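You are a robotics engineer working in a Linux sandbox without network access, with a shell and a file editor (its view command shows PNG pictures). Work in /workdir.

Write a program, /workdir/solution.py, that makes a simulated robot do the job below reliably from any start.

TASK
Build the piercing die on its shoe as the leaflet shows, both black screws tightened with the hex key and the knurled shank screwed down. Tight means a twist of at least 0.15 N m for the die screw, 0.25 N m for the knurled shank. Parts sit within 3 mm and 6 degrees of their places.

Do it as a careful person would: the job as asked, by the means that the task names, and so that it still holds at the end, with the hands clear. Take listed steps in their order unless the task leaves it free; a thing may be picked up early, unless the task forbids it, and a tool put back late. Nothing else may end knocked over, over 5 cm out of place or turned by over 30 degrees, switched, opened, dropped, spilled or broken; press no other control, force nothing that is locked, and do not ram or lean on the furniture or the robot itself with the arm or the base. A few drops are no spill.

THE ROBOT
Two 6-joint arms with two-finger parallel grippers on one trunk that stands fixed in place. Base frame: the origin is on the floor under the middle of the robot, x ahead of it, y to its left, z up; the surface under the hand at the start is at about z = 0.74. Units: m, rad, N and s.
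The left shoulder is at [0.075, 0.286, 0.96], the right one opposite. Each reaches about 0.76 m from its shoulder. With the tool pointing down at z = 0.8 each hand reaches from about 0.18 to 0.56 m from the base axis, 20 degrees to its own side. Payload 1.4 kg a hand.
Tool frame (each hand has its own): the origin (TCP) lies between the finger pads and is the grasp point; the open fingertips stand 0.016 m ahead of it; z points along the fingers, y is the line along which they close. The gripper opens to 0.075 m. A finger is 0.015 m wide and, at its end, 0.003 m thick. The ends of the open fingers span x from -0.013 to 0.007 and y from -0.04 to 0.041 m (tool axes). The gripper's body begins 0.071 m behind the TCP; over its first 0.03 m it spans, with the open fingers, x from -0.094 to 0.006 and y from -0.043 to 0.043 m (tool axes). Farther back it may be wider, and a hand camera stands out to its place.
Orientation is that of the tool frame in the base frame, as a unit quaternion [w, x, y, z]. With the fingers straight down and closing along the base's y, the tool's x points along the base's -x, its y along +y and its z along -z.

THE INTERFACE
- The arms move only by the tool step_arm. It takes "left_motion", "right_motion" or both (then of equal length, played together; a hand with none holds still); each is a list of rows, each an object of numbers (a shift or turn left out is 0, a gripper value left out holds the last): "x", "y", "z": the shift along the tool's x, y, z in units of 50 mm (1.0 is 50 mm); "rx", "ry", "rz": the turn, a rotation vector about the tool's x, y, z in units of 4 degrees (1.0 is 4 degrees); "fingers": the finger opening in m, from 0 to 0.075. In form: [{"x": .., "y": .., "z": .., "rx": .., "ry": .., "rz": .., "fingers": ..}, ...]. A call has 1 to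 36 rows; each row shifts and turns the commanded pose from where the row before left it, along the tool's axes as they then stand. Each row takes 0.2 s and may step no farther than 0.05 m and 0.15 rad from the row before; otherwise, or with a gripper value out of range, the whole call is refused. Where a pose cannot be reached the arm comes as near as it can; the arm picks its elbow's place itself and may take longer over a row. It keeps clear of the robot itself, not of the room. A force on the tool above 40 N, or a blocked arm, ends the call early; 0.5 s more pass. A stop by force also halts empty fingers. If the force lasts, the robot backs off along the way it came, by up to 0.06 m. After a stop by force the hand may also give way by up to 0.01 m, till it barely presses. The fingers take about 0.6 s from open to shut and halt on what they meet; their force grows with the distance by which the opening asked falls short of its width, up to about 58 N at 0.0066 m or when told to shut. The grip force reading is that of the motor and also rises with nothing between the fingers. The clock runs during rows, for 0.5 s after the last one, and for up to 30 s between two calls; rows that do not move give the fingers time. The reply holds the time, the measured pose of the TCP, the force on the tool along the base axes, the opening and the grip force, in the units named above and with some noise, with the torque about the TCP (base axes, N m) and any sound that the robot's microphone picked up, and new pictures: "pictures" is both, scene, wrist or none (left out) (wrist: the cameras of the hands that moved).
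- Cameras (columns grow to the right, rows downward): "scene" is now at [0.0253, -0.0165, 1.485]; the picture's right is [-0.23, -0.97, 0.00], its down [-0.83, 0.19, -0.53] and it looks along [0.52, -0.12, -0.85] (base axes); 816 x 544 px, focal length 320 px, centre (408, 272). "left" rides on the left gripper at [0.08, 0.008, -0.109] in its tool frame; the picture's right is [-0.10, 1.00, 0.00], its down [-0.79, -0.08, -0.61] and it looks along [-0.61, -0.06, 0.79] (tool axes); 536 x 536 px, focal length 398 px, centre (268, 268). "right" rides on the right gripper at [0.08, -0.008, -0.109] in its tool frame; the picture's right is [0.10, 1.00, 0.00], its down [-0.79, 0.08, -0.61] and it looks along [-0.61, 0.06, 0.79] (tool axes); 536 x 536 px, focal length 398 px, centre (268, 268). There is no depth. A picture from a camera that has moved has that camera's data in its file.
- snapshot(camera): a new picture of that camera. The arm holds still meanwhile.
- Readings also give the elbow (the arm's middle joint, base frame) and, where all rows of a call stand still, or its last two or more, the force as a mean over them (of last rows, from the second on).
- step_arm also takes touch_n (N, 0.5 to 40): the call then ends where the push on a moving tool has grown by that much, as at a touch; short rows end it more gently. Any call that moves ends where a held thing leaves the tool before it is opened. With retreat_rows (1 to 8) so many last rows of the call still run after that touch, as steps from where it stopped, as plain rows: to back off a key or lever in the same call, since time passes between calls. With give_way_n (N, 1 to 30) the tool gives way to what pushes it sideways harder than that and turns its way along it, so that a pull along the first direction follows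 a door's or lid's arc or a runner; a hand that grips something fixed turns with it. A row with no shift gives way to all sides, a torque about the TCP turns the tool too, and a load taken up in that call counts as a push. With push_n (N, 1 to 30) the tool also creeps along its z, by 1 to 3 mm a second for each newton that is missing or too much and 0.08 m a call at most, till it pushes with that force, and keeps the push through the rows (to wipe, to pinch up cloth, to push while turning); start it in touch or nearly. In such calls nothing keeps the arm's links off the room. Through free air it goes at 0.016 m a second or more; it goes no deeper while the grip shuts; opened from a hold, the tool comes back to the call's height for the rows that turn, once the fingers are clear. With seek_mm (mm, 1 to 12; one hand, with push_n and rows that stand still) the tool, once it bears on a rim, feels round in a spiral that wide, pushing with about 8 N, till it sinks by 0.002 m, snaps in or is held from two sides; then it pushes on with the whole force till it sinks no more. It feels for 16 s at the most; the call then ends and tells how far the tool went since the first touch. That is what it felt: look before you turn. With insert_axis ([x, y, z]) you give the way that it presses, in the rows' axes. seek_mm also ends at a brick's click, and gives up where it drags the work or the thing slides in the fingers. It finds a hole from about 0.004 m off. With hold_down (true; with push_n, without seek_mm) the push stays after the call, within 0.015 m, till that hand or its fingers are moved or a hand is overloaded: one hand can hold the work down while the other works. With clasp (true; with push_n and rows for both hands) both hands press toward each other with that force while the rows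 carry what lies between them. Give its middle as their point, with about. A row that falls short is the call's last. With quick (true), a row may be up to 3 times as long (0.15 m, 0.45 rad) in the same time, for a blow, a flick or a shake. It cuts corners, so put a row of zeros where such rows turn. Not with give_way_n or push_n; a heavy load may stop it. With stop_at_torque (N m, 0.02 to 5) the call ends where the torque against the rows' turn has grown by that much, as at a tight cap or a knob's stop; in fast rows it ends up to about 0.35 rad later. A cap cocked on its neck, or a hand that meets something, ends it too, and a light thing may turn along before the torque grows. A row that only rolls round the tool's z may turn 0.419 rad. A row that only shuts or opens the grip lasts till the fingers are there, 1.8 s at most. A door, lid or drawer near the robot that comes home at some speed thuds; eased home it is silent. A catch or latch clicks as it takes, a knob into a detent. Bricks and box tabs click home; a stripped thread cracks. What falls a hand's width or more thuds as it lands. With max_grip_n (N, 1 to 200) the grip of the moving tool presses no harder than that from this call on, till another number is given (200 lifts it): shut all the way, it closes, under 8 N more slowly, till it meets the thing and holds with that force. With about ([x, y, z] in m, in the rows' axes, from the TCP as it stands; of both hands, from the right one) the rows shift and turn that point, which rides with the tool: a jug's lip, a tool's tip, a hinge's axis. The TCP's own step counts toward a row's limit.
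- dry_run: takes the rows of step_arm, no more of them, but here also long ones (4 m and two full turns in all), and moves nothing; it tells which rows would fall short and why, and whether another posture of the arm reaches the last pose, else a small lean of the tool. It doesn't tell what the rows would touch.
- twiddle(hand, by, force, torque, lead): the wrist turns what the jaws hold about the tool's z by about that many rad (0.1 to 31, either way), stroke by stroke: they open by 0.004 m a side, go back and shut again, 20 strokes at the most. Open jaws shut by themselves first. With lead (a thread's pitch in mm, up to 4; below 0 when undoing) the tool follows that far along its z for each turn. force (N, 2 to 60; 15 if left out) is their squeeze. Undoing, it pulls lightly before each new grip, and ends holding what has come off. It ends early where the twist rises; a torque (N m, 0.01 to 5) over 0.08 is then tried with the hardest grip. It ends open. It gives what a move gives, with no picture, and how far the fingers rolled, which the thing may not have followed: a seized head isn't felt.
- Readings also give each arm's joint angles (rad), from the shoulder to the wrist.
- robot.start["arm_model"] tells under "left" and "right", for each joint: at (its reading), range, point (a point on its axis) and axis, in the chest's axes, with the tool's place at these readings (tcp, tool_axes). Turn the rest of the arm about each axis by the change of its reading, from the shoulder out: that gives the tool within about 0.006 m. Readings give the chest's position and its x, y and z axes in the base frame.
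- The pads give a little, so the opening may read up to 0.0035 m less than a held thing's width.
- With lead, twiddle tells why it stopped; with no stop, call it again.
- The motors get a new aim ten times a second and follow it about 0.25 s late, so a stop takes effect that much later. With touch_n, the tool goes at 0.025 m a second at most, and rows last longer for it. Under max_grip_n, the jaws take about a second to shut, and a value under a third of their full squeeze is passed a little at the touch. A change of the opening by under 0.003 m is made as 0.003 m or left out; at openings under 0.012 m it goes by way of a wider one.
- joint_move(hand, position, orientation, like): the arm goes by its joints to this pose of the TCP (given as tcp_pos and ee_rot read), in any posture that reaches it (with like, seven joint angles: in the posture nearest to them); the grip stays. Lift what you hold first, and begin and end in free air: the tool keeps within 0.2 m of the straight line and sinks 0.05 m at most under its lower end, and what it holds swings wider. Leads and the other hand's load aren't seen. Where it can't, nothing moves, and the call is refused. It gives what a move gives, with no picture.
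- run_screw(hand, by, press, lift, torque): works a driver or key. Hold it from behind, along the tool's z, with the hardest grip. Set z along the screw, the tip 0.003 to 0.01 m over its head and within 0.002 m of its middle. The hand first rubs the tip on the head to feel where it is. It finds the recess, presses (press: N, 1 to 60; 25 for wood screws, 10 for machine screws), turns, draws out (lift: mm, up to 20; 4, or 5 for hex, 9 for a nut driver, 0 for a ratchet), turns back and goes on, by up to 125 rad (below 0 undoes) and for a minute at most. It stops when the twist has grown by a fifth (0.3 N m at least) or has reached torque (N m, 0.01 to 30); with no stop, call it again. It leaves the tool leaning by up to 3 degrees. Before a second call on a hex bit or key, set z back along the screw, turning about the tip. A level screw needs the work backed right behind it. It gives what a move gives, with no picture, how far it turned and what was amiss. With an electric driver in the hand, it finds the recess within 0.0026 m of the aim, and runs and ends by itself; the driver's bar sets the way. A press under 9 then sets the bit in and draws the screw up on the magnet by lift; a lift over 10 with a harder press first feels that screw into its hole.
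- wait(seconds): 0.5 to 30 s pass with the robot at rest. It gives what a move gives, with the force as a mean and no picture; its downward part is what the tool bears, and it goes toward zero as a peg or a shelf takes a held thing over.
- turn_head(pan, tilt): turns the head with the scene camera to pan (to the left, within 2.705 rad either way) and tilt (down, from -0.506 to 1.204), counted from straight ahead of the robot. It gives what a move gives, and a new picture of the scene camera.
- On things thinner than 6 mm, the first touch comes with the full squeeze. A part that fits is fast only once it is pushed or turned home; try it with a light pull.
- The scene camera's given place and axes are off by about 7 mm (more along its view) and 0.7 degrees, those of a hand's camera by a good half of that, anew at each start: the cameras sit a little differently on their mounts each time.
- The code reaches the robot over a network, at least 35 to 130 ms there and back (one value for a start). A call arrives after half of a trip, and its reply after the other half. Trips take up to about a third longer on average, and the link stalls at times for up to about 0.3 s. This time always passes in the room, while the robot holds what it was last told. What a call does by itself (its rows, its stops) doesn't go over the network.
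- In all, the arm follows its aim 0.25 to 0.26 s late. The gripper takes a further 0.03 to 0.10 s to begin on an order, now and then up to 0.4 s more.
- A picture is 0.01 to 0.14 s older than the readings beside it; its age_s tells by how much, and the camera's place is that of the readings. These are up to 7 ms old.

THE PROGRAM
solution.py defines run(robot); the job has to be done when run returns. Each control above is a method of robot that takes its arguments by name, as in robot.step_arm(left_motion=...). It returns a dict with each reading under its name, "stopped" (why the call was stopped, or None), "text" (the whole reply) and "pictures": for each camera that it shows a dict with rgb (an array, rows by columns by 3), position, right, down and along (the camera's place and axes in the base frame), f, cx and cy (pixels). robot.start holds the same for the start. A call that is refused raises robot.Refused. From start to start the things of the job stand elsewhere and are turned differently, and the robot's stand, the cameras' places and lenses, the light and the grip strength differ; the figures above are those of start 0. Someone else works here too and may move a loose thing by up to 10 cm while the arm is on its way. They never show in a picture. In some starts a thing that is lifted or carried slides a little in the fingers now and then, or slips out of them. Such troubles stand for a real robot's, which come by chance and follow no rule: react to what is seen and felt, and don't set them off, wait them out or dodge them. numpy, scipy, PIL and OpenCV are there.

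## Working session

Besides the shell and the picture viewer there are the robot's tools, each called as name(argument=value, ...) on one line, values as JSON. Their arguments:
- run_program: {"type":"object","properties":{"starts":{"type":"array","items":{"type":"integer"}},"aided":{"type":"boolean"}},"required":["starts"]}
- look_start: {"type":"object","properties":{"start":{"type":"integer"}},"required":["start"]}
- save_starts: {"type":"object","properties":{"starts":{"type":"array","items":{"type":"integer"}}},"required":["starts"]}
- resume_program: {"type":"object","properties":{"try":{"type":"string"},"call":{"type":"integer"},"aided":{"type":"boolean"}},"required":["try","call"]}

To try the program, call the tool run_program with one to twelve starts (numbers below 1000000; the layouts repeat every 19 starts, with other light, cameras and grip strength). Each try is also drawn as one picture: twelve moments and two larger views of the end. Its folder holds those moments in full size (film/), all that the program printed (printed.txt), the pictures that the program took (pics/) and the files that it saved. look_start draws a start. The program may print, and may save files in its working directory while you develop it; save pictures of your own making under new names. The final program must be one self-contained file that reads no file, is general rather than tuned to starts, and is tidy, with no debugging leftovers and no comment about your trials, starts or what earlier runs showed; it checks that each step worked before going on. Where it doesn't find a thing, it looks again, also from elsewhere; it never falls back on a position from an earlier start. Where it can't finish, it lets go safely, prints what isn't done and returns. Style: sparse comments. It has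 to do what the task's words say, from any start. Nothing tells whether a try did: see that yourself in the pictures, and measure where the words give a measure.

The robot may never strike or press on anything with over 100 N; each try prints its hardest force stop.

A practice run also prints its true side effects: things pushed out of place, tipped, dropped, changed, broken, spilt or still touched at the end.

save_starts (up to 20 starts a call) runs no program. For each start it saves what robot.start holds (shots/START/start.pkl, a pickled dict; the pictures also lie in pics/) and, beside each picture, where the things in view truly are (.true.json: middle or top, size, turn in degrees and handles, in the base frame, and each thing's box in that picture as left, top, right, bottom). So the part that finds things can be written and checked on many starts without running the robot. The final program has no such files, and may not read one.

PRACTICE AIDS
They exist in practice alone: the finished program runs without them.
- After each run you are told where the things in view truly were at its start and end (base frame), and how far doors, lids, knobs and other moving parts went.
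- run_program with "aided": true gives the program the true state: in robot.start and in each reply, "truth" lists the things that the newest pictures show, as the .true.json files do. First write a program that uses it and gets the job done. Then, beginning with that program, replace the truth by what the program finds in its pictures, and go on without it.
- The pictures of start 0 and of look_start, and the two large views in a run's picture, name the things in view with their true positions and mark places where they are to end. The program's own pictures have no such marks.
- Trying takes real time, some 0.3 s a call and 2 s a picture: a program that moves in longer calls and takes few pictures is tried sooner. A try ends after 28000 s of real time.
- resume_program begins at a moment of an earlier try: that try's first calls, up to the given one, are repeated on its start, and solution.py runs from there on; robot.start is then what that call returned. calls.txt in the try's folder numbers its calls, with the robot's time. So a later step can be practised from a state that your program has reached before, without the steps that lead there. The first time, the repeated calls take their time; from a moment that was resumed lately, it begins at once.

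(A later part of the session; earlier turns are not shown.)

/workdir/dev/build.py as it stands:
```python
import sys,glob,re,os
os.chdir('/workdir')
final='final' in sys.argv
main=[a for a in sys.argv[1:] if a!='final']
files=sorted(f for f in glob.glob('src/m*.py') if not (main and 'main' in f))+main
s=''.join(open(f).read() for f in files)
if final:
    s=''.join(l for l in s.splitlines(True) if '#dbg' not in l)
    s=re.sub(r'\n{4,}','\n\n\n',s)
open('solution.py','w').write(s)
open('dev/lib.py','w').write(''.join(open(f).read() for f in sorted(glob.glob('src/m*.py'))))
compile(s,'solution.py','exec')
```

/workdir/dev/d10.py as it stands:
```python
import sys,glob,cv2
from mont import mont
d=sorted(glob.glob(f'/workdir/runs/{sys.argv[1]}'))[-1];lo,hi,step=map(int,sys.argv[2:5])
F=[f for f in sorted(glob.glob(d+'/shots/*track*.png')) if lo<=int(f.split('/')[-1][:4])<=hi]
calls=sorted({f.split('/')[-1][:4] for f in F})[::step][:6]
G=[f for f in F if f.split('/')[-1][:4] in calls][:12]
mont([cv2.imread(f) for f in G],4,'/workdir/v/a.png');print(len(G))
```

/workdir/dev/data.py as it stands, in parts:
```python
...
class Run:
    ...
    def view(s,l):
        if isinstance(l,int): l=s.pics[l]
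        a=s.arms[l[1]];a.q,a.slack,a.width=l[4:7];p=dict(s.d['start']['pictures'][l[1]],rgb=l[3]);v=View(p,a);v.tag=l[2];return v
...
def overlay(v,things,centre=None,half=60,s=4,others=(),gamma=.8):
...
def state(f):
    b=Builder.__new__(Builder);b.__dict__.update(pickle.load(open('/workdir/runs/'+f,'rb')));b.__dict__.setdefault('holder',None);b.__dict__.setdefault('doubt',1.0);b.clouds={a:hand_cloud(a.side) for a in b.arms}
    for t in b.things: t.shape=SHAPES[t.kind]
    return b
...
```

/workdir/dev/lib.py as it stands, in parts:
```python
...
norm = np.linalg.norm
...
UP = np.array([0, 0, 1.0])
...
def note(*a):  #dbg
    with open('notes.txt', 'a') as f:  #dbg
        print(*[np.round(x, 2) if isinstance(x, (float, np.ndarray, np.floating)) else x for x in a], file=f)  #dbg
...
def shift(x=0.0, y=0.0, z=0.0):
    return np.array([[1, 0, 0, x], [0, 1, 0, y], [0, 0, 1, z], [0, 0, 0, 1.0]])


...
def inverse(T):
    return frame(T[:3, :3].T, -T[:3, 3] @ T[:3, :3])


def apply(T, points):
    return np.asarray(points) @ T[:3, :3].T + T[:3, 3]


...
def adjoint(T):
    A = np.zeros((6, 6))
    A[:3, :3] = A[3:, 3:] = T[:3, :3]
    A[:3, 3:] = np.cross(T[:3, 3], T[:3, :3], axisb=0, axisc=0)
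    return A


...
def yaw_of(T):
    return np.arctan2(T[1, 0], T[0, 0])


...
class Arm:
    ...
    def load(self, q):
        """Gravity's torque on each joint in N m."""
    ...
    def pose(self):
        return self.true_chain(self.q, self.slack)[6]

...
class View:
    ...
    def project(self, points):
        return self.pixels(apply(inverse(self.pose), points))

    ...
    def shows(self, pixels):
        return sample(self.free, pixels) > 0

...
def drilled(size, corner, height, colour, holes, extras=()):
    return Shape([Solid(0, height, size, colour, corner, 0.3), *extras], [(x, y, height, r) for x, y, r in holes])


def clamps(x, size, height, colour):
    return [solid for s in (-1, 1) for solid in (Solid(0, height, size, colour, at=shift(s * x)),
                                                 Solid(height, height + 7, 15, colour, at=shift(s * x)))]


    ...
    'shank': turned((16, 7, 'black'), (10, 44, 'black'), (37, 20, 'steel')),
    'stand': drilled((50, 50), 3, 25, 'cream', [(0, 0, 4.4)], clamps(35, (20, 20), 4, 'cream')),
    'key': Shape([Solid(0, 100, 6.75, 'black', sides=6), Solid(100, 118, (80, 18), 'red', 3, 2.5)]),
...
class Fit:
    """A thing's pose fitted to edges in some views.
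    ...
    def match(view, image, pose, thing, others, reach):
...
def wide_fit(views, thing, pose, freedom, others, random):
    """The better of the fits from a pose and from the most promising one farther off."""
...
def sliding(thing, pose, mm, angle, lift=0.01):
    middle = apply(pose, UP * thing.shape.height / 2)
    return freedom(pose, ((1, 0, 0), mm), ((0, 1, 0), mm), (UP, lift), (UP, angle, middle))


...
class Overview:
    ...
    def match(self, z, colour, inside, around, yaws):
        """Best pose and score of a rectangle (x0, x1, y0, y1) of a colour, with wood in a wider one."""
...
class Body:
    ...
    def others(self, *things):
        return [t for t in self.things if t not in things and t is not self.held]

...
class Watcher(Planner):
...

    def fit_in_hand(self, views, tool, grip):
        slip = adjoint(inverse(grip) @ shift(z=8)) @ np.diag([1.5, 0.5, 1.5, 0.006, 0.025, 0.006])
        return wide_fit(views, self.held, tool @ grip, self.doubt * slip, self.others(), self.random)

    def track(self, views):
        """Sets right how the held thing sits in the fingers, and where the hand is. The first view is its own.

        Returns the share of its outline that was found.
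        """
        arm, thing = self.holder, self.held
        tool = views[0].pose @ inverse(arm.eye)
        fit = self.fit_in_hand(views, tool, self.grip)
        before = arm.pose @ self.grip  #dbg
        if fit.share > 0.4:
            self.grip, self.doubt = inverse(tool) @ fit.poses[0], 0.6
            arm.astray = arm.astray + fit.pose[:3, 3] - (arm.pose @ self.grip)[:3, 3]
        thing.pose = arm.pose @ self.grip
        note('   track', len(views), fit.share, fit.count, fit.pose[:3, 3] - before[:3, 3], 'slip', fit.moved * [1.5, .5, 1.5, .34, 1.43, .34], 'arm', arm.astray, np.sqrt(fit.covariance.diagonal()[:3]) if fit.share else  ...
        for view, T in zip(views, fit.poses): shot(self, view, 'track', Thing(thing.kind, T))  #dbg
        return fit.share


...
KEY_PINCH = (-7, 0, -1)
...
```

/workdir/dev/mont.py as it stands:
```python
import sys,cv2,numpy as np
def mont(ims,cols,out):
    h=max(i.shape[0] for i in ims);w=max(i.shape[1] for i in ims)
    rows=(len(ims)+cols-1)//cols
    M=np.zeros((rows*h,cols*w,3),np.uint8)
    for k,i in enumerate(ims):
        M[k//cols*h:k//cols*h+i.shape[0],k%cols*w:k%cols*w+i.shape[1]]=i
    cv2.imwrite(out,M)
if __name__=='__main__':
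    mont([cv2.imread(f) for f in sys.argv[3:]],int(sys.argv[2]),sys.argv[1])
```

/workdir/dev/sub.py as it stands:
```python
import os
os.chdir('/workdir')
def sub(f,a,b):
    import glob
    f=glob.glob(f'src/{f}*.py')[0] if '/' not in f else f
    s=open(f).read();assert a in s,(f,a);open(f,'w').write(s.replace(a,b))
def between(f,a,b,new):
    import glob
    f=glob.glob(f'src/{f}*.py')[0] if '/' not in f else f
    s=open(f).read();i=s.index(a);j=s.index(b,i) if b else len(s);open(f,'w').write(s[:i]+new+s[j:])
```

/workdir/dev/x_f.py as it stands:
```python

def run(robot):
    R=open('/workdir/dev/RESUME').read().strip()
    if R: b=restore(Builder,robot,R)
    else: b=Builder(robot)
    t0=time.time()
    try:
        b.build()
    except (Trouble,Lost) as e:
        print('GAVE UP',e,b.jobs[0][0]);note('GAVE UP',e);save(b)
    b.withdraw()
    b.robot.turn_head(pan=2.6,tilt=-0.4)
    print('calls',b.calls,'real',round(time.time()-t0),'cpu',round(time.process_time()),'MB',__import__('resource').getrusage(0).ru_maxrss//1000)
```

View /workdir/v/a.png

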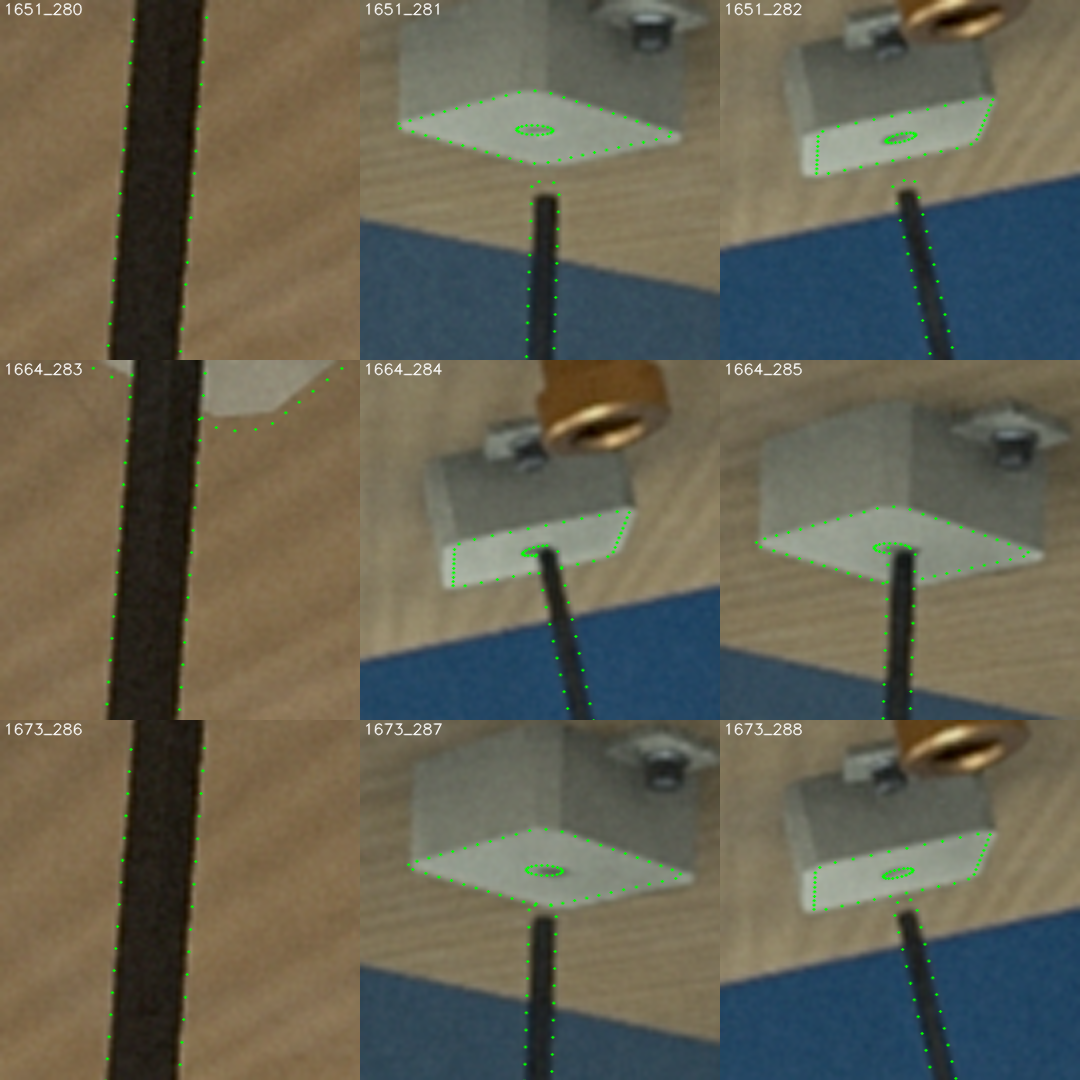

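```bash
cd /workdir/dev; export OMP_NUM_THREADS=1; cat > e2.py <<'E'
from data import *
I=[]
for run in ['053_start6','053_start0','053_start8','053_start2']:
    r=Run(run);b=state(run+'/'+sorted(os.listdir('/workdir/runs/'+run),key=lambda f:int(f[5:-4]) if f.startswith('state') else 1e9)[0])
    V=[r.view(l) for l in r.pics];st=b.stand;c=apply(st.pose,UP*25)
    V=[v for v in V if v.shows(v.project(c)) and apply(inverse(v.pose),c)[2]>0 and (abs(v.project(c)-268)<220).all()]
    V.sort(key=lambda v:norm(v.pose[:3,3]-c))
    for v in V[:3]:
        half=int(55*v.f/norm(v.pose[:3,3]-c));I.append(cv2.resize(overlay(v,[st],c,half,180/half,others=[b.key]),(360,360)))
    print([ (t['name'],t.get('size')) for t in r.truth if 'key' in t['name']][:1],np.degrees(yaw_of(st.pose)))
mont(I,3,'/workdir/v/a.png')
E
python e2.py; python d10.py 053_start6 1651 1652 1; cp ../v/a.png ../v/b.png; python e2.py >/dev/null
```

```text
3Traceback (most recent call last):
  File "/workdir/dev/e2.py", line 6, in <module>
    V=[v for v in V if v.shows(v.project(c)) and apply(inverse(v.pose),c)[2]>0 and (abs(v.project(c)-268)<220).all()]
                       ~~~~~~~^^^^^^^^^^^^^^
  File "/workdir/dev/lib.py", line 340, in shows
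    return sample(self.free, pixels) > 0
           ~~~~~~^^^^^^^^^^^^^^^^^^^
  File "/workdir/dev/lib.py", line 292, in sample
    return values.reshape(len(grid), *image.shape[2:])[:count].reshape(*np.shape(pixels)[:-1], *image.shape[2:])
           ~~~~~~~~~~~~~~~~~~~~~~~~~~~~~~~~~~~~~~~~~~~~~~~~~~~~~~~~~~~^^^^^^^^^^^^^^^^^^^^^^^^^^^^^^^^^^^^^^^^^^
TypeError: reshape() takes exactly 1 argument (0 given)
Traceback (most recent call last):
  File "/workdir/dev/e2.py", line 6, in <module>
    V=[v for v in V if v.shows(v.project(c)) and apply(inverse(v.pose),c)[2]>0 and (abs(v.project(c)-268)<220).all()]
                       ~~~~~~~^^^^^^^^^^^^^^
  File "/workdir/dev/lib.py", line 340, in shows
    return sample(self.free, pixels) > 0
           ~~~~~~^^^^^^^^^^^^^^^^^^^
  File "/workdir/dev/lib.py", line 292, in sample
    return values.reshape(len(grid), *image.shape[2:])[:count].reshape(*np.shape(pixels)[:-1], *image.shape[2:])
           ~~~~~~~~~~~~~~~~~~~~~~~~~~~~~~~~~~~~~~~~~~~~~~~~~~~~~~~~~~~^^^^^^^^^^^^^^^^^^^^^^^^^^^^^^^^^^^^^^^^^^
TypeError: reshape() takes exactly 1 argument (0 given)
```

View /workdir/v/a.png

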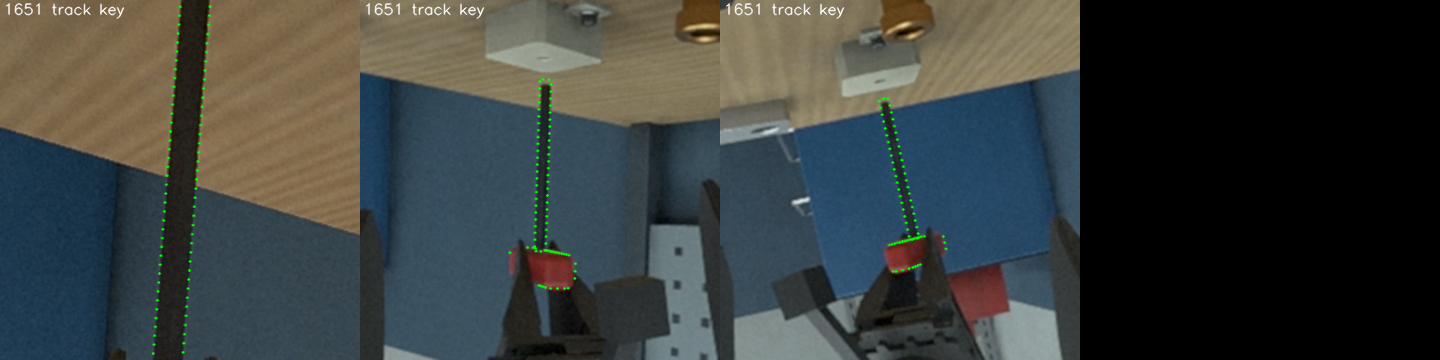

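View /workdir/v/b.png

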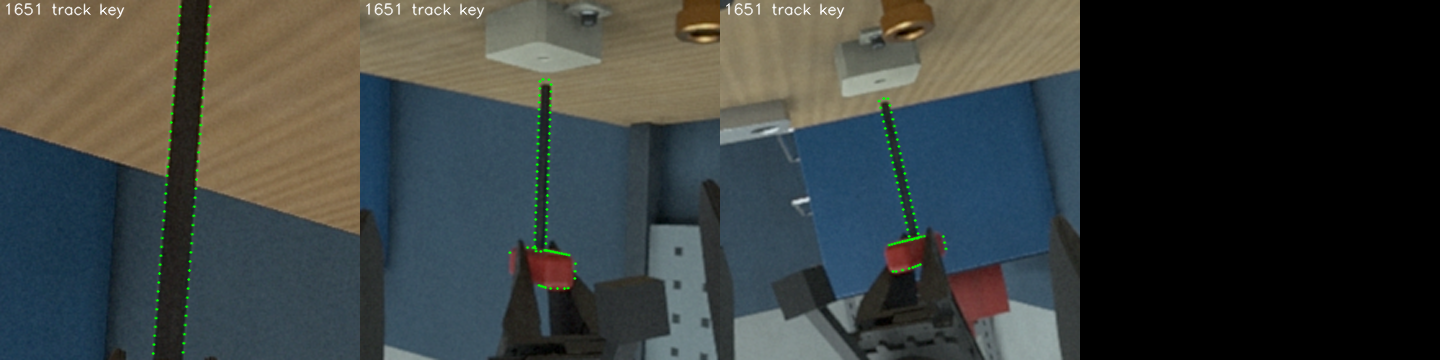

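```bash
cd /workdir/dev; export OMP_NUM_THREADS=1; sed -i 's/v.shows(v.project(c)) and/v.shows(v.project(c[None]))[0] and/' e2.py; python e2.py; grep -h -A14 '"red hex key"' ../shots/*/pics/*scene*.true.json | tr -d ' \n' | cut -c1-900
```

```text
[] 89.26586425019111
[] 90.48512258623732
[] 92.54988967222938
[] 90.53858545214017
{"time_s":0.0,"things":[{"name":"guidepillar","centre":[0.543,0.22,0.801],"size":[0.016,0.016,0.11],"yaw":-90.0,"tilt":0,"foot_top_z":[0.746,0.856],"box":[256,252,276,284]},{"name":"dowelpin","centre":[0.587,-0.014,0.757],"size":[0.01,0.01,0.035],"yaw":-38.0,"tilt":0,"foot_top_z":[0.74,0.775],"box":[376,251,381,263]},{"name":"diebutton","centre":[0.43,-0.002,0.752],"size":[0.019,0.019,0.025],"yaw":83.0,"tilt":0,"foot_top_z":[0.74,0.765],"box":[374,313,383,326]},{"name":"guidebush","centre":[0.374,-0.194,0.753],"size":[0.03,0.03,0.027],"yaw":-37.0,"tilt":0,"foot_top_z":[0.74,0.767],"box":[468,325,484,343]},{"name":"punch","centre":[0.368,-0.016,0.764],"size":[0.014,0.014,0.047],"yaw":57.0,"tilt":0,"foot_top_z":[0.74,0.787],"box":[383,336,391,352]},{"name":"guidepillar","centre":[0.543,0.17,0.801],"size":[0.016,0.016,0.11],"yaw":-90.0,"tilt":0,"foot_top_z":[0.746,0.856],"box":[281,250,299,
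```

View /workdir/v/a.png

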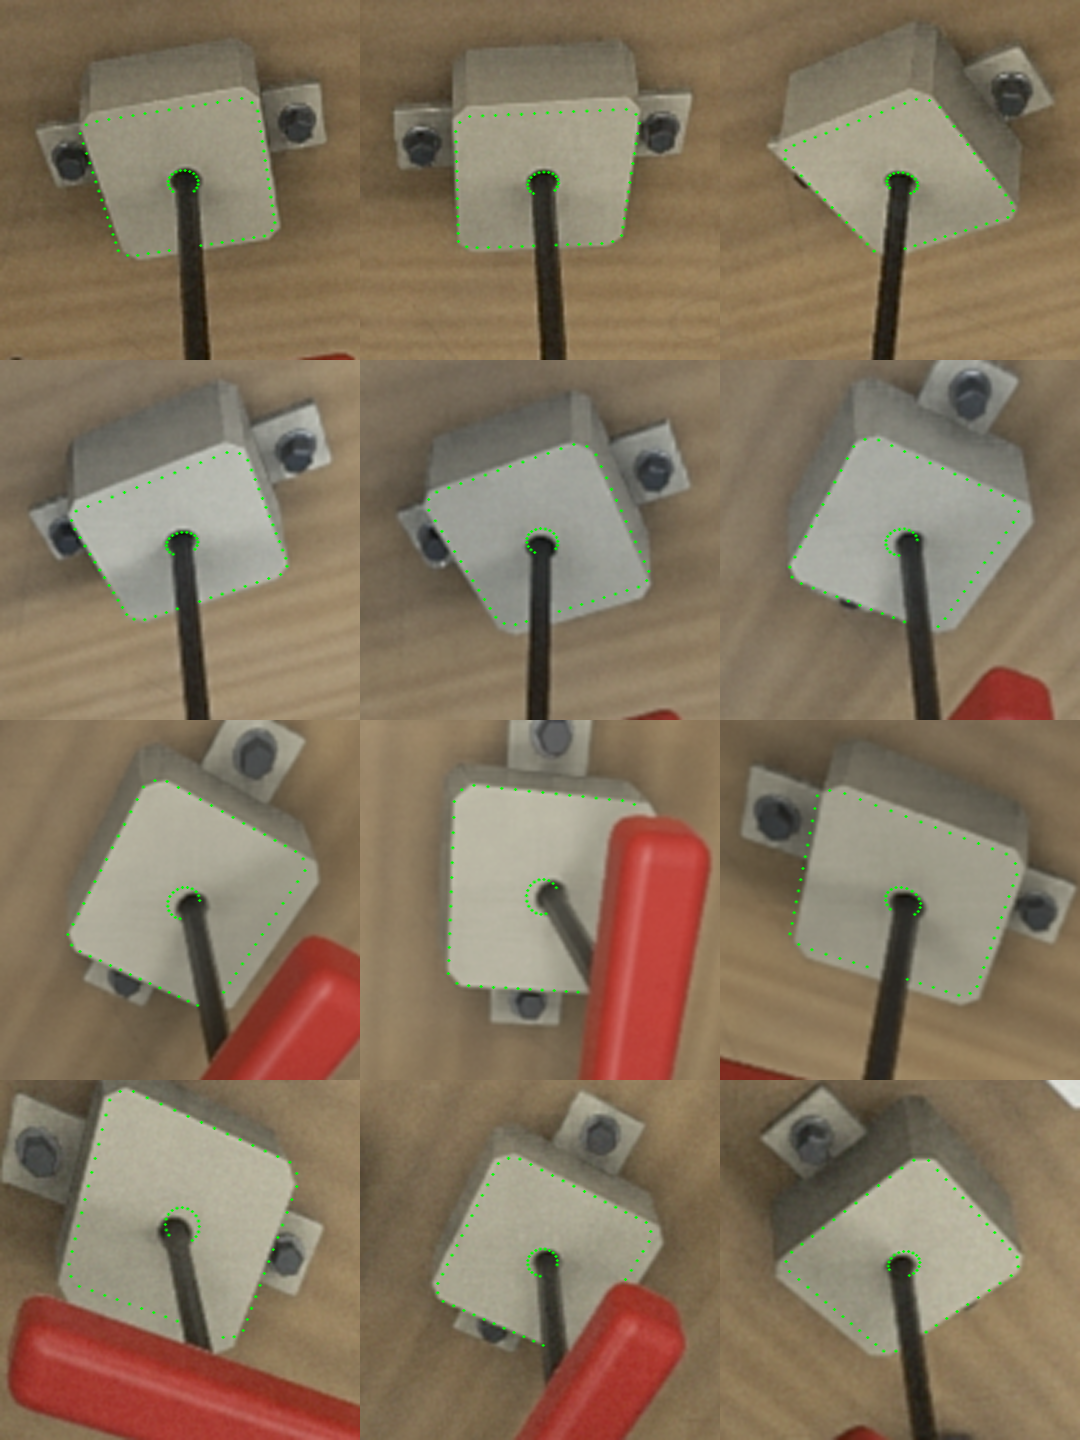

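```bash
cd /workdir/dev; export OMP_NUM_THREADS=1; python - <<'E'
import json,glob
n=0
for f in glob.glob('/workdir/shots/*/pics/*.true.json'):
    for t in json.load(open(f))['things']:
        if 'key' in t['name'] and n<3: print(t);n+=1
E
cat > e3.py <<'E'
from data import *
import lib
VV=[]
for run in ['053_start6','053_start0','053_start8','053_start2','053_start7','053_start11']:
    r=Run(run);b=state(run+'/'+sorted(os.listdir('/workdir/runs/'+run),key=lambda f:int(f[5:-4]) if f.startswith('state') else 1e9)[0])
    V=[r.view(l) for l in r.pics];st=b.stand;c=apply(st.pose,UP*25)
    V=[v for v in V if v.shows(v.project(c[None]))[0] and apply(inverse(v.pose),c)[2]>0 and (abs(v.project(c)-268)<220).all()]
    V.sort(key=lambda v:norm(v.pose[:3,3]-c));VV+=[(v,st,b.key) for v in V[:4]]
for sx,sy,co in [(50,50,3),(51,51,3),(52,52,3),(52,52,4),(53,53,4),(54,54,4),(52,54,4),(54,52,4),(52.5,52.5,4),(52,52,3.5),(52,52,5)]:
    sh=lib.drilled((sx,sy),co,25,'cream',[(0,0,4.4)],lib.clamps(35,(20,20),4,'cream'));R=[]
    for v,st,key in VV:
        st.shape=sh;v.play=np.zeros((3,3))
        f=Fit([v],st,st.pose,sliding(st,st.pose,2,.03,1),[key],(5,3,2,2))
        off=Fit.match(v,v.image,f.pose,st,[key],2)[1];R.append((f.share,np.median(abs(off))))
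    print(sx,sy,co,np.mean(R,0))
E
python e3.py
```

```text
{'name': 'red hex key', 'centre': [0.568, -0.39, 0.805], 'size': [0.08, 0.018, 0.118], 'yaw': -90.0, 'tilt': 0, 'foot_top_z': [0.746, 0.864], 'box': [579, 210, 620, 242]}
{'name': 'red hex key', 'centre': [0.568, -0.39, 0.805], 'size': [0.08, 0.018, 0.118], 'yaw': -90.0, 'tilt': 0, 'foot_top_z': [0.746, 0.864], 'box': [242, 301, 311, 374]}
{'name': 'red hex key', 'centre': [0.568, -0.39, 0.805], 'size': [0.08, 0.018, 0.118], 'yaw': -90.0, 'tilt': 0, 'foot_top_z': [0.746, 0.864]}
50 50 3 [0.59 0.44]
51 51 3 [0.61 0.45]
52 52 3 [0.48 0.83]
52 52 4 [0.47 0.85]
53 53 4 [0.44 1.01]
54 54 4 [0.46 0.97]
52 54 4 [0.67 0.56]
54 52 4 [0.35 1.37]
52.5 52.5 4 [0.45 0.94]
52 52 3.5 [0.47 0.87]
52 52 5 [0.48 0.82]
```

```bash
cd /workdir/dev; export OMP_NUM_THREADS=1; sed -i 's/^for sx,sy,co in .*/for sx,sy,co in [(x,y,4) for x in (49,50,51) for y in (52,53,54,55)]+[(50,54,c) for c in (3,3.5,4.5,5)]:/' e3.py; python e3.py
```

```text
49 52 4 [0.46 0.89]
49 53 4 [0.53 0.72]
49 54 4 [0.67 0.57]
49 55 4 [0.74 0.4 ]
50 52 4 [0.65 0.45]
50 53 4 [0.72 0.42]
50 54 4 [0.89 0.34]
50 55 4 [0.96 0.22]
51 52 4 [0.64 0.45]
51 53 4 [0.7  0.45]
51 54 4 [0.88 0.38]
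51 55 4 [0.96 0.22]
50 54 3 [0.89 0.35]
50 54 3.5 [0.91 0.34]
50 54 4.5 [0.85 0.37]
50 54 5 [0.82 0.37]
```

```bash
cd /workdir/dev; export OMP_NUM_THREADS=1; sed -i 's/^for sx,sy,co in .*/for sx,sy,co in [(x,y,3.5) for x in (50,50.5) for y in (55,55.5,56,57)]+[(50,55,c) for c in (2.5,3,4)]:/' e3.py; python e3.py
```

```text
50 55 3.5 [0.96 0.23]
50 55.5 3.5 [0.95 0.26]
50 56 3.5 [0.89 0.32]
50 57 3.5 [0.76 0.39]
50.5 55 3.5 [0.96 0.18]
50.5 55.5 3.5 [0.95 0.18]
50.5 56 3.5 [0.89 0.22]
50.5 57 3.5 [0.78 0.3 ]
50 55 2.5 [0.9  0.26]
50 55 3 [0.93 0.26]
50 55 4 [0.96 0.22]
```

```bash
cd /workdir/dev; export OMP_NUM_THREADS=1; PYTHONPATH=. python - <<'E'
from sub import *
sub('m3_',"drilled((50, 50), 3, 25, 'cream', [(0, 0, 4.4)]","drilled((50, 55), 4, 25, 'cream', [(0, 0, 4.4)]")
E
python build.py x_common.py x_f.py 2>&1 | tail -1; cd ..; python dev/build.py dev/x_common.py dev/x_f.py; cd dev
cat > e4.py <<'E'
from data import *
I=[]
for run,lo,hi in [('053_start6',1651,1651),('053_start8',500,520),('053_start2',480,520),('053_start0',480,520)]:
  d='/workdir/runs/'+run
  F=[f for f in sorted(glob.glob(d+'/shots/*track.pkl')) if lo<=int(f.split('/')[-1][:4])<=hi]
  n=0
  for f in F:
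    s=pickle.load(open(f,'rb'));t=s['things'][0];v=s['view']
    if v.carries is not None or t.kind!='key' or n>=1: continue
    n+=1;half=int(70*v.f/norm(v.pose[:3,3]-t.middle))
    im=overlay(v,[t],t.middle,half,340/half);I.append(cv2.resize(im,(680,680)));print(run,norm(v.pose[:3,3]-t.middle))
mont(I,2,'/workdir/v/a.png')
E
python e4.py
```

```text
FileNotFoundError: [Errno 2] No such file or directory: 'x_common.py'
053_start6 386.8574625118858
053_start8 308.0742731510012
053_start2 317.5426080106978
053_start0 419.51382698918377
```

View /workdir/v/a.png

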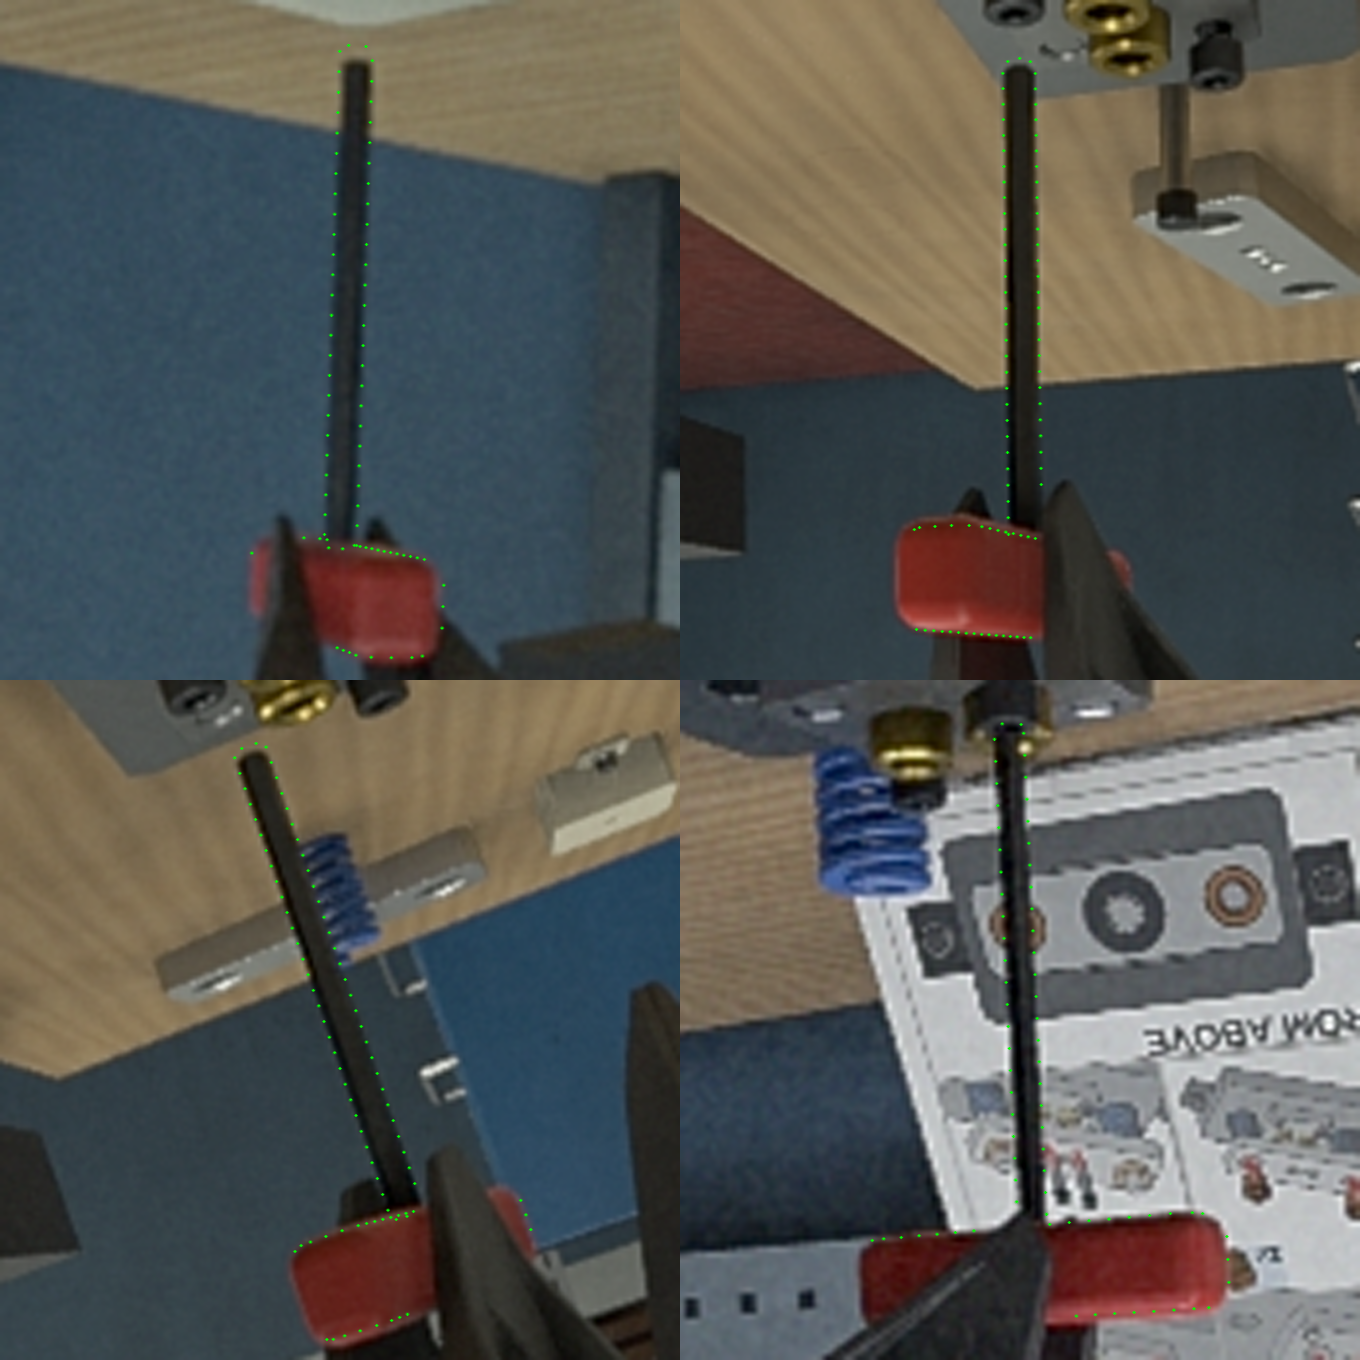

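```bash
cd /workdir/dev; export OMP_NUM_THREADS=1 OPENBLAS_NUM_THREADS=1; cat > e5.py <<'E'
import sys,collections,time
from data import *
import lib
lib.note=lambda *a:None
out=[]
for d in sorted(sum((glob.glob(f'/workdir/runs/{p}') for p in sys.argv[1:]),[])):
    G=collections.defaultdict(list)
    for f in sorted(glob.glob(d+'/shots/*track.pkl')): G[int(f.split('/')[-1][:4])].append(f)
    b=state(d[14:]+'/'+sorted(os.listdir(d),key=lambda f:int(f[5:-4]) if f.startswith('state') else 1e9)[0]);nk=0
    for call,F in G.items():
        S=[pickle.load(open(f,'rb')) for f in F];s=S[0];held=s['held']
        if held.kind=='key':
            nk+=1
            if nk%6!=3: continue
        views=[x['view'] for x in S];views[0].carries=held
        b.things,b.held,b.doubt=s['all'],held,1.0
        tool=views[0].pose@inverse(views[0].arm.eye)
        base=b.fit_in_hand(views,tool,s['grip'])
        if base.share>0.8: out.append(base.share);continue
        R=[b.fit_in_hand(views,tool,inverse(tool)@shift(z=-z)@tool@s['grip']) for z in (5,10)]
        r=max(R,key=lambda f:f.share)
        if r.share>base.share+0.04: print(d[14:],call,held.kind,len(views),round(base.share,2),base.count,'->',round(r.share,2),r.count,(r.pose-base.pose)[:3,3].round(1),flush=True)
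        out.append(base.share)
print(len(out),np.percentile(out,[1,5,25,50]))
E
(timeout 550 python e5.py '053*' > /tmp/a1.txt 2>&1 &) ; timeout 550 python e5.py '051*' > /tmp/a2.txt 2>&1; sleep 5; cat /tmp/a1.txt /tmp/a2.txt
```

```text
053_start0 413 screw 3 0.49 55 -> 0.61 41 [-0.1  0.3 -8. ]
053_start0 1365 spring 2 0.67 106 -> 0.72 113 [-0.6 -0.3 -4.2]
053_start11 263 pin 1 0.72 18 -> 0.78 18 [ 1.6  1.9 -1.6]
053_start11 290 pin 2 0.65 20 -> 0.7 27 [  0.1  -0.6 -11.4]
053_start11 1591 bush 2 0.62 134 -> 0.69 120 [-0.1  0.3 -0.4]
053_start11 1645 bush 2 0.54 153 -> 0.66 146 [ 1.  -0.8 -0.7]
053_start17 1606 key 2 0.76 190 -> 0.81 190 [ 0.  -0.3 -3.1]
053_start17 1712 key 2 0.73 193 -> 0.79 196 [ 0.2 -0.3 -2.6]
053_start17 1889 key 2 0.76 191 -> 0.81 195 [ 0.  -0.3 -2.8]
053_start2 483 key 3 0.74 219 -> 0.79 220 [-0.1  0.3 -0.3]
053_start2 1211 bush 2 0.57 136 -> 0.64 136 [-0.1  0.3  0.1]
053_start6 324 button 2 0.52 63 -> 0.56 62 [ 1.3 -1.5 -0.7]
053_start7 437 screw 1 0.7 56 -> 0.75 53 [-1.8 -1.4 -2.6]
053_start7 504 key 2 0.74 168 -> 0.82 165 [-0.1  0.5 -0.6]
053_start7 580 key 2 0.65 155 -> 0.84 172 [  0.   -1.8 -14.2]
248 [0.49 0.57 0.67 0.77]
051_start1 368 button 2 0.51 79 -> 0.56 80 [ 0.  -0.6 -0.4]
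051_start10 474 screw 3 0.43 74 -> 0.54 91 [-0.1  0.5 -5.6]
051_start10 487 screw 3 0.45 47 -> 0.62 55 [-0.1 -0.6 -6.7]
051_start10 1477 spring 2 0.44 128 -> 0.51 134 [ 0.1 -0.3 -5.2]
051_start12 312 block 2 0.63 298 -> 0.71 304 [-0.2  0.7 -1. ]
051_start12 1925 bush 1 0.14 140 -> 0.22 147 [ 1.  -1.1 -4.1]
051_start13 1556 shank 3 0.66 190 -> 0.74 182 [-1.3  0.3 -0.8]
051_start14 1440 bush 2 0.49 170 -> 0.56 172 [-0.3  0.7 -1. ]
051_start17 470 key 2 0.75 159 -> 0.8 157 [-0.2  0.4 -1.8]
051_start17 749 key 2 0.51 198 -> 0.56 200 [-0.1  0.5 -1.9]
051_start17 837 key 2 0.52 200 -> 0.6 199 [-0.1  0.6 -2.3]
051_start17 1020 key 2 0.48 220 -> 0.55 224 [ 0.3 -0.3 -3.5]
051_start17 1101 key 2 0.48 221 -> 0.55 210 [ 0.5 -0.6 -3.5]
051_start18 360 button 2 0.49 63 -> 0.62 66 [ 0.6 -1.5 -0.8]
051_start18 420 screw 1 0.27 59 -> 0.41 59 [ 1.5 -0.5 -3.8]
234 [0.26 0.28 0.63 0.73]
```

```bash
cd /workdir; export OMP_NUM_THREADS=1 OPENBLAS_NUM_THREADS=1; PYTHONPATH=dev python - <<'E'
from sub import *
between('m8_',"    def fit_in_hand(","    def track(",'''    def fit_in_hand(self, views, tool, grip, doubt=1.0):
        slip = adjoint(inverse(grip) @ shift(z=8)) @ np.diag([1.5, 0.5, 1.5, 0.006, 0.025, 0.006])
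        return wide_fit(views, self.held, tool @ grip, doubt * slip, self.others(), self.random)

''')
sub('m8_',"""        fit = self.fit_in_hand(views, tool, self.grip)
""","""        fit = self.fit_in_hand(views, tool, self.grip, self.doubt)
        for sunk in (0, 5, 10) if fit.share < 0.78 else ():
            slid = self.fit_in_hand(views, shift(z=-sunk) @ tool, self.grip, 1 if sunk else 2.5)
            if slid.share > fit.share + 0.1 and slid.share * slid.count > 1.15 * fit.share * fit.count + 8:
                note('  SLID', sunk, fit.share, fit.count, slid.share, slid.count, (slid.pose - fit.pose)[:3, 3])  #dbg
                fit = slid
""")
E
python dev/build.py dev/x_common.py dev/x_f.py; cd dev; cat > e6.py <<'E'
import sys,collections,time
from data import *
import lib
lib.shot=lambda *a,**k:None
lib.note=lambda *a:print(*[np.round(x,2) if isinstance(x,(float,np.ndarray)) else x for x in a]) if 'wide' not in a[0] else None
d='/workdir/runs/'+sys.argv[1];lo,hi=map(int,sys.argv[2:4])
G=collections.defaultdict(list)
for f in sorted(glob.glob(d+'/shots/*track.pkl')): G[int(f.split('/')[-1][:4])].append(f)
b=state(d[14:]+'/'+sorted(os.listdir(d),key=lambda f:int(f[5:-4]) if f.startswith('state') else 1e9)[0]);first=True
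for call,F in G.items():
    if not lo<=call<=hi: continue
    S=[pickle.load(open(f,'rb')) for f in F];s=S[0];held=s['held']
    views=[x['view'] for x in S];views[0].carries=held
    b.things,b.held,b.holder=s['all'],held,views[0].arm
    if first: b.grip=s['grip'];first=False
    t=time.time();b.track(views);print(call,apply(inverse(b.grip),KEY_PINCH).round(1),np.degrees(np.arccos(-b.grip[2,2])).round(1),round(time.time()-t,1))
E
python e6.py 053_start7 490 680 | cut -c1-150
```

```text
   track 2 0.89 159 [-0.07  0.77 -0.18] slip [ 0.31  0.07  0.22 -0.02 -0.62 -0.09] arm [ 0.58 -2.1   0.17] [0.39 0.32 0.42]
494 [  1.7  -0.4 112.6] 28.8 0.1
   track 2 0.69 140 [ 0.59 -0.81  0.76] slip [-0.91 -0.25 -0.91  0.1  -0.73 -0.1 ] arm [ 0.81 -0.58 -0.46] [1.06 0.28 0.63]
499 [  1.6  -0.2 111.9] 28.4 0.3
  SLID 0 0.54 159 0.86 170 [-0.25  3.89 -7.19]
   track 2 0.86 170 [-0.3   6.48 -7.55] slip [ 1.87  0.05  2.55 -0.09 -1.63 -0.06] arm [-0.08 -1.13  0.64] [0.39 0.32 0.43]
504 [  4.   -0.4 119.6] 24.3 0.4
   track 2 0.81 170 [-0.13  0.59 -0.94] slip [ 0.44  0.    0.51 -0.02 -0.41 -0.02] arm [-0.31 -0.8   0.95] [0.39 0.32 0.42]
509 [  4.1  -0.4 120. ] 24.0 0.1
  SLID 0 0.53 165 0.84 177 [  1.06 -14.55   2.81]
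   track 2 0.84 177 [  0.13 -18.98   2.6 ] slip [-0.08 -0.07 -1.01 -0.05  3.93  0.03] arm [-0.09 -0.88  0.64] [0.39 0.32 0.37]
521 [  3.3  -0.3 118.7] 33.9 0.4
   track 2 0.83 178 [ 0.12 -0.88  0.47] slip [ 0.26  0.04 -0.42  0.07  0.53  0.05] arm [-0.4  -0.6   0.65] [0.42 0.33 0.42]
533 [  3.5  -0.3 118.6] 34.2 0.1
  SLID 0 0.7 179 0.84 182 [-0.22  1.55 -0.94]
   track 2 0.84 182 [ 0.05  7.2  -5.95] slip [ 0.58 -0.01  1.52 -0.05 -1.28  0.02] arm [-0.78 -0.89  0.84] [0.42 0.33 0.41]
545 [  3.5  -0.3 122.8] 31.0 0.4
   track 2 0.86 184 [ 0.19  0.38 -0.74] slip [ 0.32 -0.01 -0.23  0.01 -0.06 -0.05] arm [-0.49 -1.03  0.94] [0.38 0.32 0.42]
561 [  3.7  -0.3 122.7] 31.0 0.1
   track 2 0.81 180 [ 0.05  0.13 -0.21] slip [ 0.23 -0.   -0.13 -0.02 -0.04 -0.  ] arm [-0.53 -1.09  0.78] [0.45 0.33 0.4 ]
580 [  3.9  -0.3 122.7] 30.9 0.1
   track 2 0.93 177 [ 0.02 -0.63 -0.63] slip [ 0.39 -0.07 -0.11 -0.04  0.76  0.04] arm [-0.13 -1.29  0.7 ] [0.37 0.32 0.41]
598 [  4.   -0.2 122.8] 31.4 0.1
   track 2 0.89 177 [ 0.21 -0.04 -0.15] slip [ 0.18 -0.07 -0.12  0.06  0.11 -0.  ] arm [-1.22 -0.32  0.63] [0.39 0.32 0.39]
616 [  4.1  -0.2 122.8] 31.5 0.1
  SLID 0 0.49 184 0.87 172 [  3.05 -13.     3.  ]
   track 2 0.87 172 [  2.38 -18.24   5.77] slip [ 0.25 -0.07 -1.31 -0.18  3.87  0.  ] arm [-0.33 -1.44 -0.07] [0.89 1.58 0.86]
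634 [  4.6  -0.1 121.7] 41.1 0.4
   track 2 0.86 169 [ 1.49  1.49 -1.42] slip [ 0.02  0.02  0.35  0.04  0.18 -0.04] arm [-0.05 -0.02 -0.38] [0.9  1.52 0.91]
646 [  4.5  -0.1 121.8] 41.3 0.1
   track 2 0.88 168 [ 0.02  0.38 -1.7 ] slip [ 0.07  0.03  0.26  0.02 -0.01 -0.06] arm [-0.52 -0.23 -0.26] [0.92 1.52 0.91]
664 [  4.4  -0.1 122. ] 41.2 0.1
   track 2 0.89 168 [2.54 1.22 1.36] slip [ 0.15  0.02  0.1   0.06  0.28 -0.01] arm [-0.34 -0.43 -0.01] [0.91 1.48 0.92]
679 [  4.4  -0.1 122.1] 41.4 0.1
```

```bash
cd /workdir/dev; export OMP_NUM_THREADS=1; python e6.py 053_start7 680 1100 | grep -v track | cut -c1-100 | awk 'NR%3==0 || /SLID/'; awk '/TROUBLE a screw/{f=1} f' ../runs/053_start7/notes.txt | grep -v "host\|wide\|miss\|PECK\|down\|foot\|track" | cut -c1-170 | head -60
```

```text
  SLID 10 0.61 177 0.88 183 [ 1.14 -8.48 -3.06]
709 [  3.5  -0.2 122.7] 41.1 0.4
754 [  4.6  -0.2 122.6] 41.7 0.1
  SLID 0 0.36 176 0.49 177 [-1.57 16.47  4.67]
835 [ -2.   -0.7 117.2] 38.3 0.4
883 [ -0.6  -0.5 117.1] 39.9 0.3
929 [  0.8  -0.3 117.9] 41.5 0.4
979 [  2.4  -0.1 117.6] 41.4 0.3
  SLID 0 0.54 249 0.81 278 [-15.57  20.9   -5.64]
  SLID 0 0.72 273 0.88 312 [-2.08  3.69  0.24]
TROUBLE a screw does not get tight
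  vantages 72 [(518, 91, 14), (423, 133, 12)] barred 1
  lag left [-0.87  4.8   0.18] [ 4.01 -0.14  0.89] None
key plan right 1.35 1.23 tilt 0 [ 0.    9.18 66.25] drop 0 [ 330. -590.   59.] to [ 446.72 -533.28    9.  ]
  spot key q -2.96 0.55 share 0.06 79 [  1. -10.   0.] [ 0.04  0.38 -0.    0.17]
LOST the key is not where it was
  settle 2 [-6.3  2.   0. ] [ 0.01 -0.04 -0.02]
sweep 67 9 0 0
  part key [ 265.07 -613.29    9.  ] 90 2.08 6530 5.86
key plan right 0.78 3.94 tilt 0 [ -0.   -11.44  66.87] drop 0 [ 265.07 -613.29    9.  ] to [ 556.03 -498.75    4.43]
  spot key q 2.28 0.72 share 0.95 141 [-2.   1.5  0. ] [ 0.43  0.46 -0.87  0.03]
  grip 5.5 6.75 [ 0.47 -0.36  0.03  0.16 -0.04  0.11]
  vantages 67 [(469, 138, 16), (438, 98, 14)] barred 1
  sight key 0.14 117 [-0.04 -0.26 -0.04]
LOST the key is not in its stand
sweep 86 12 3 0
  part key [ 800.63 -469.33    9.  ] 90 1.91 5460 6.72
  part bush [ 462.6  -438.81   13.5 ] 0 2.3 2477 7.44
  part bush [ 634.18 -463.25   13.5 ] 0 2.18 2432 8.0
GAVE UP no key is within reach
== state 1299 
```

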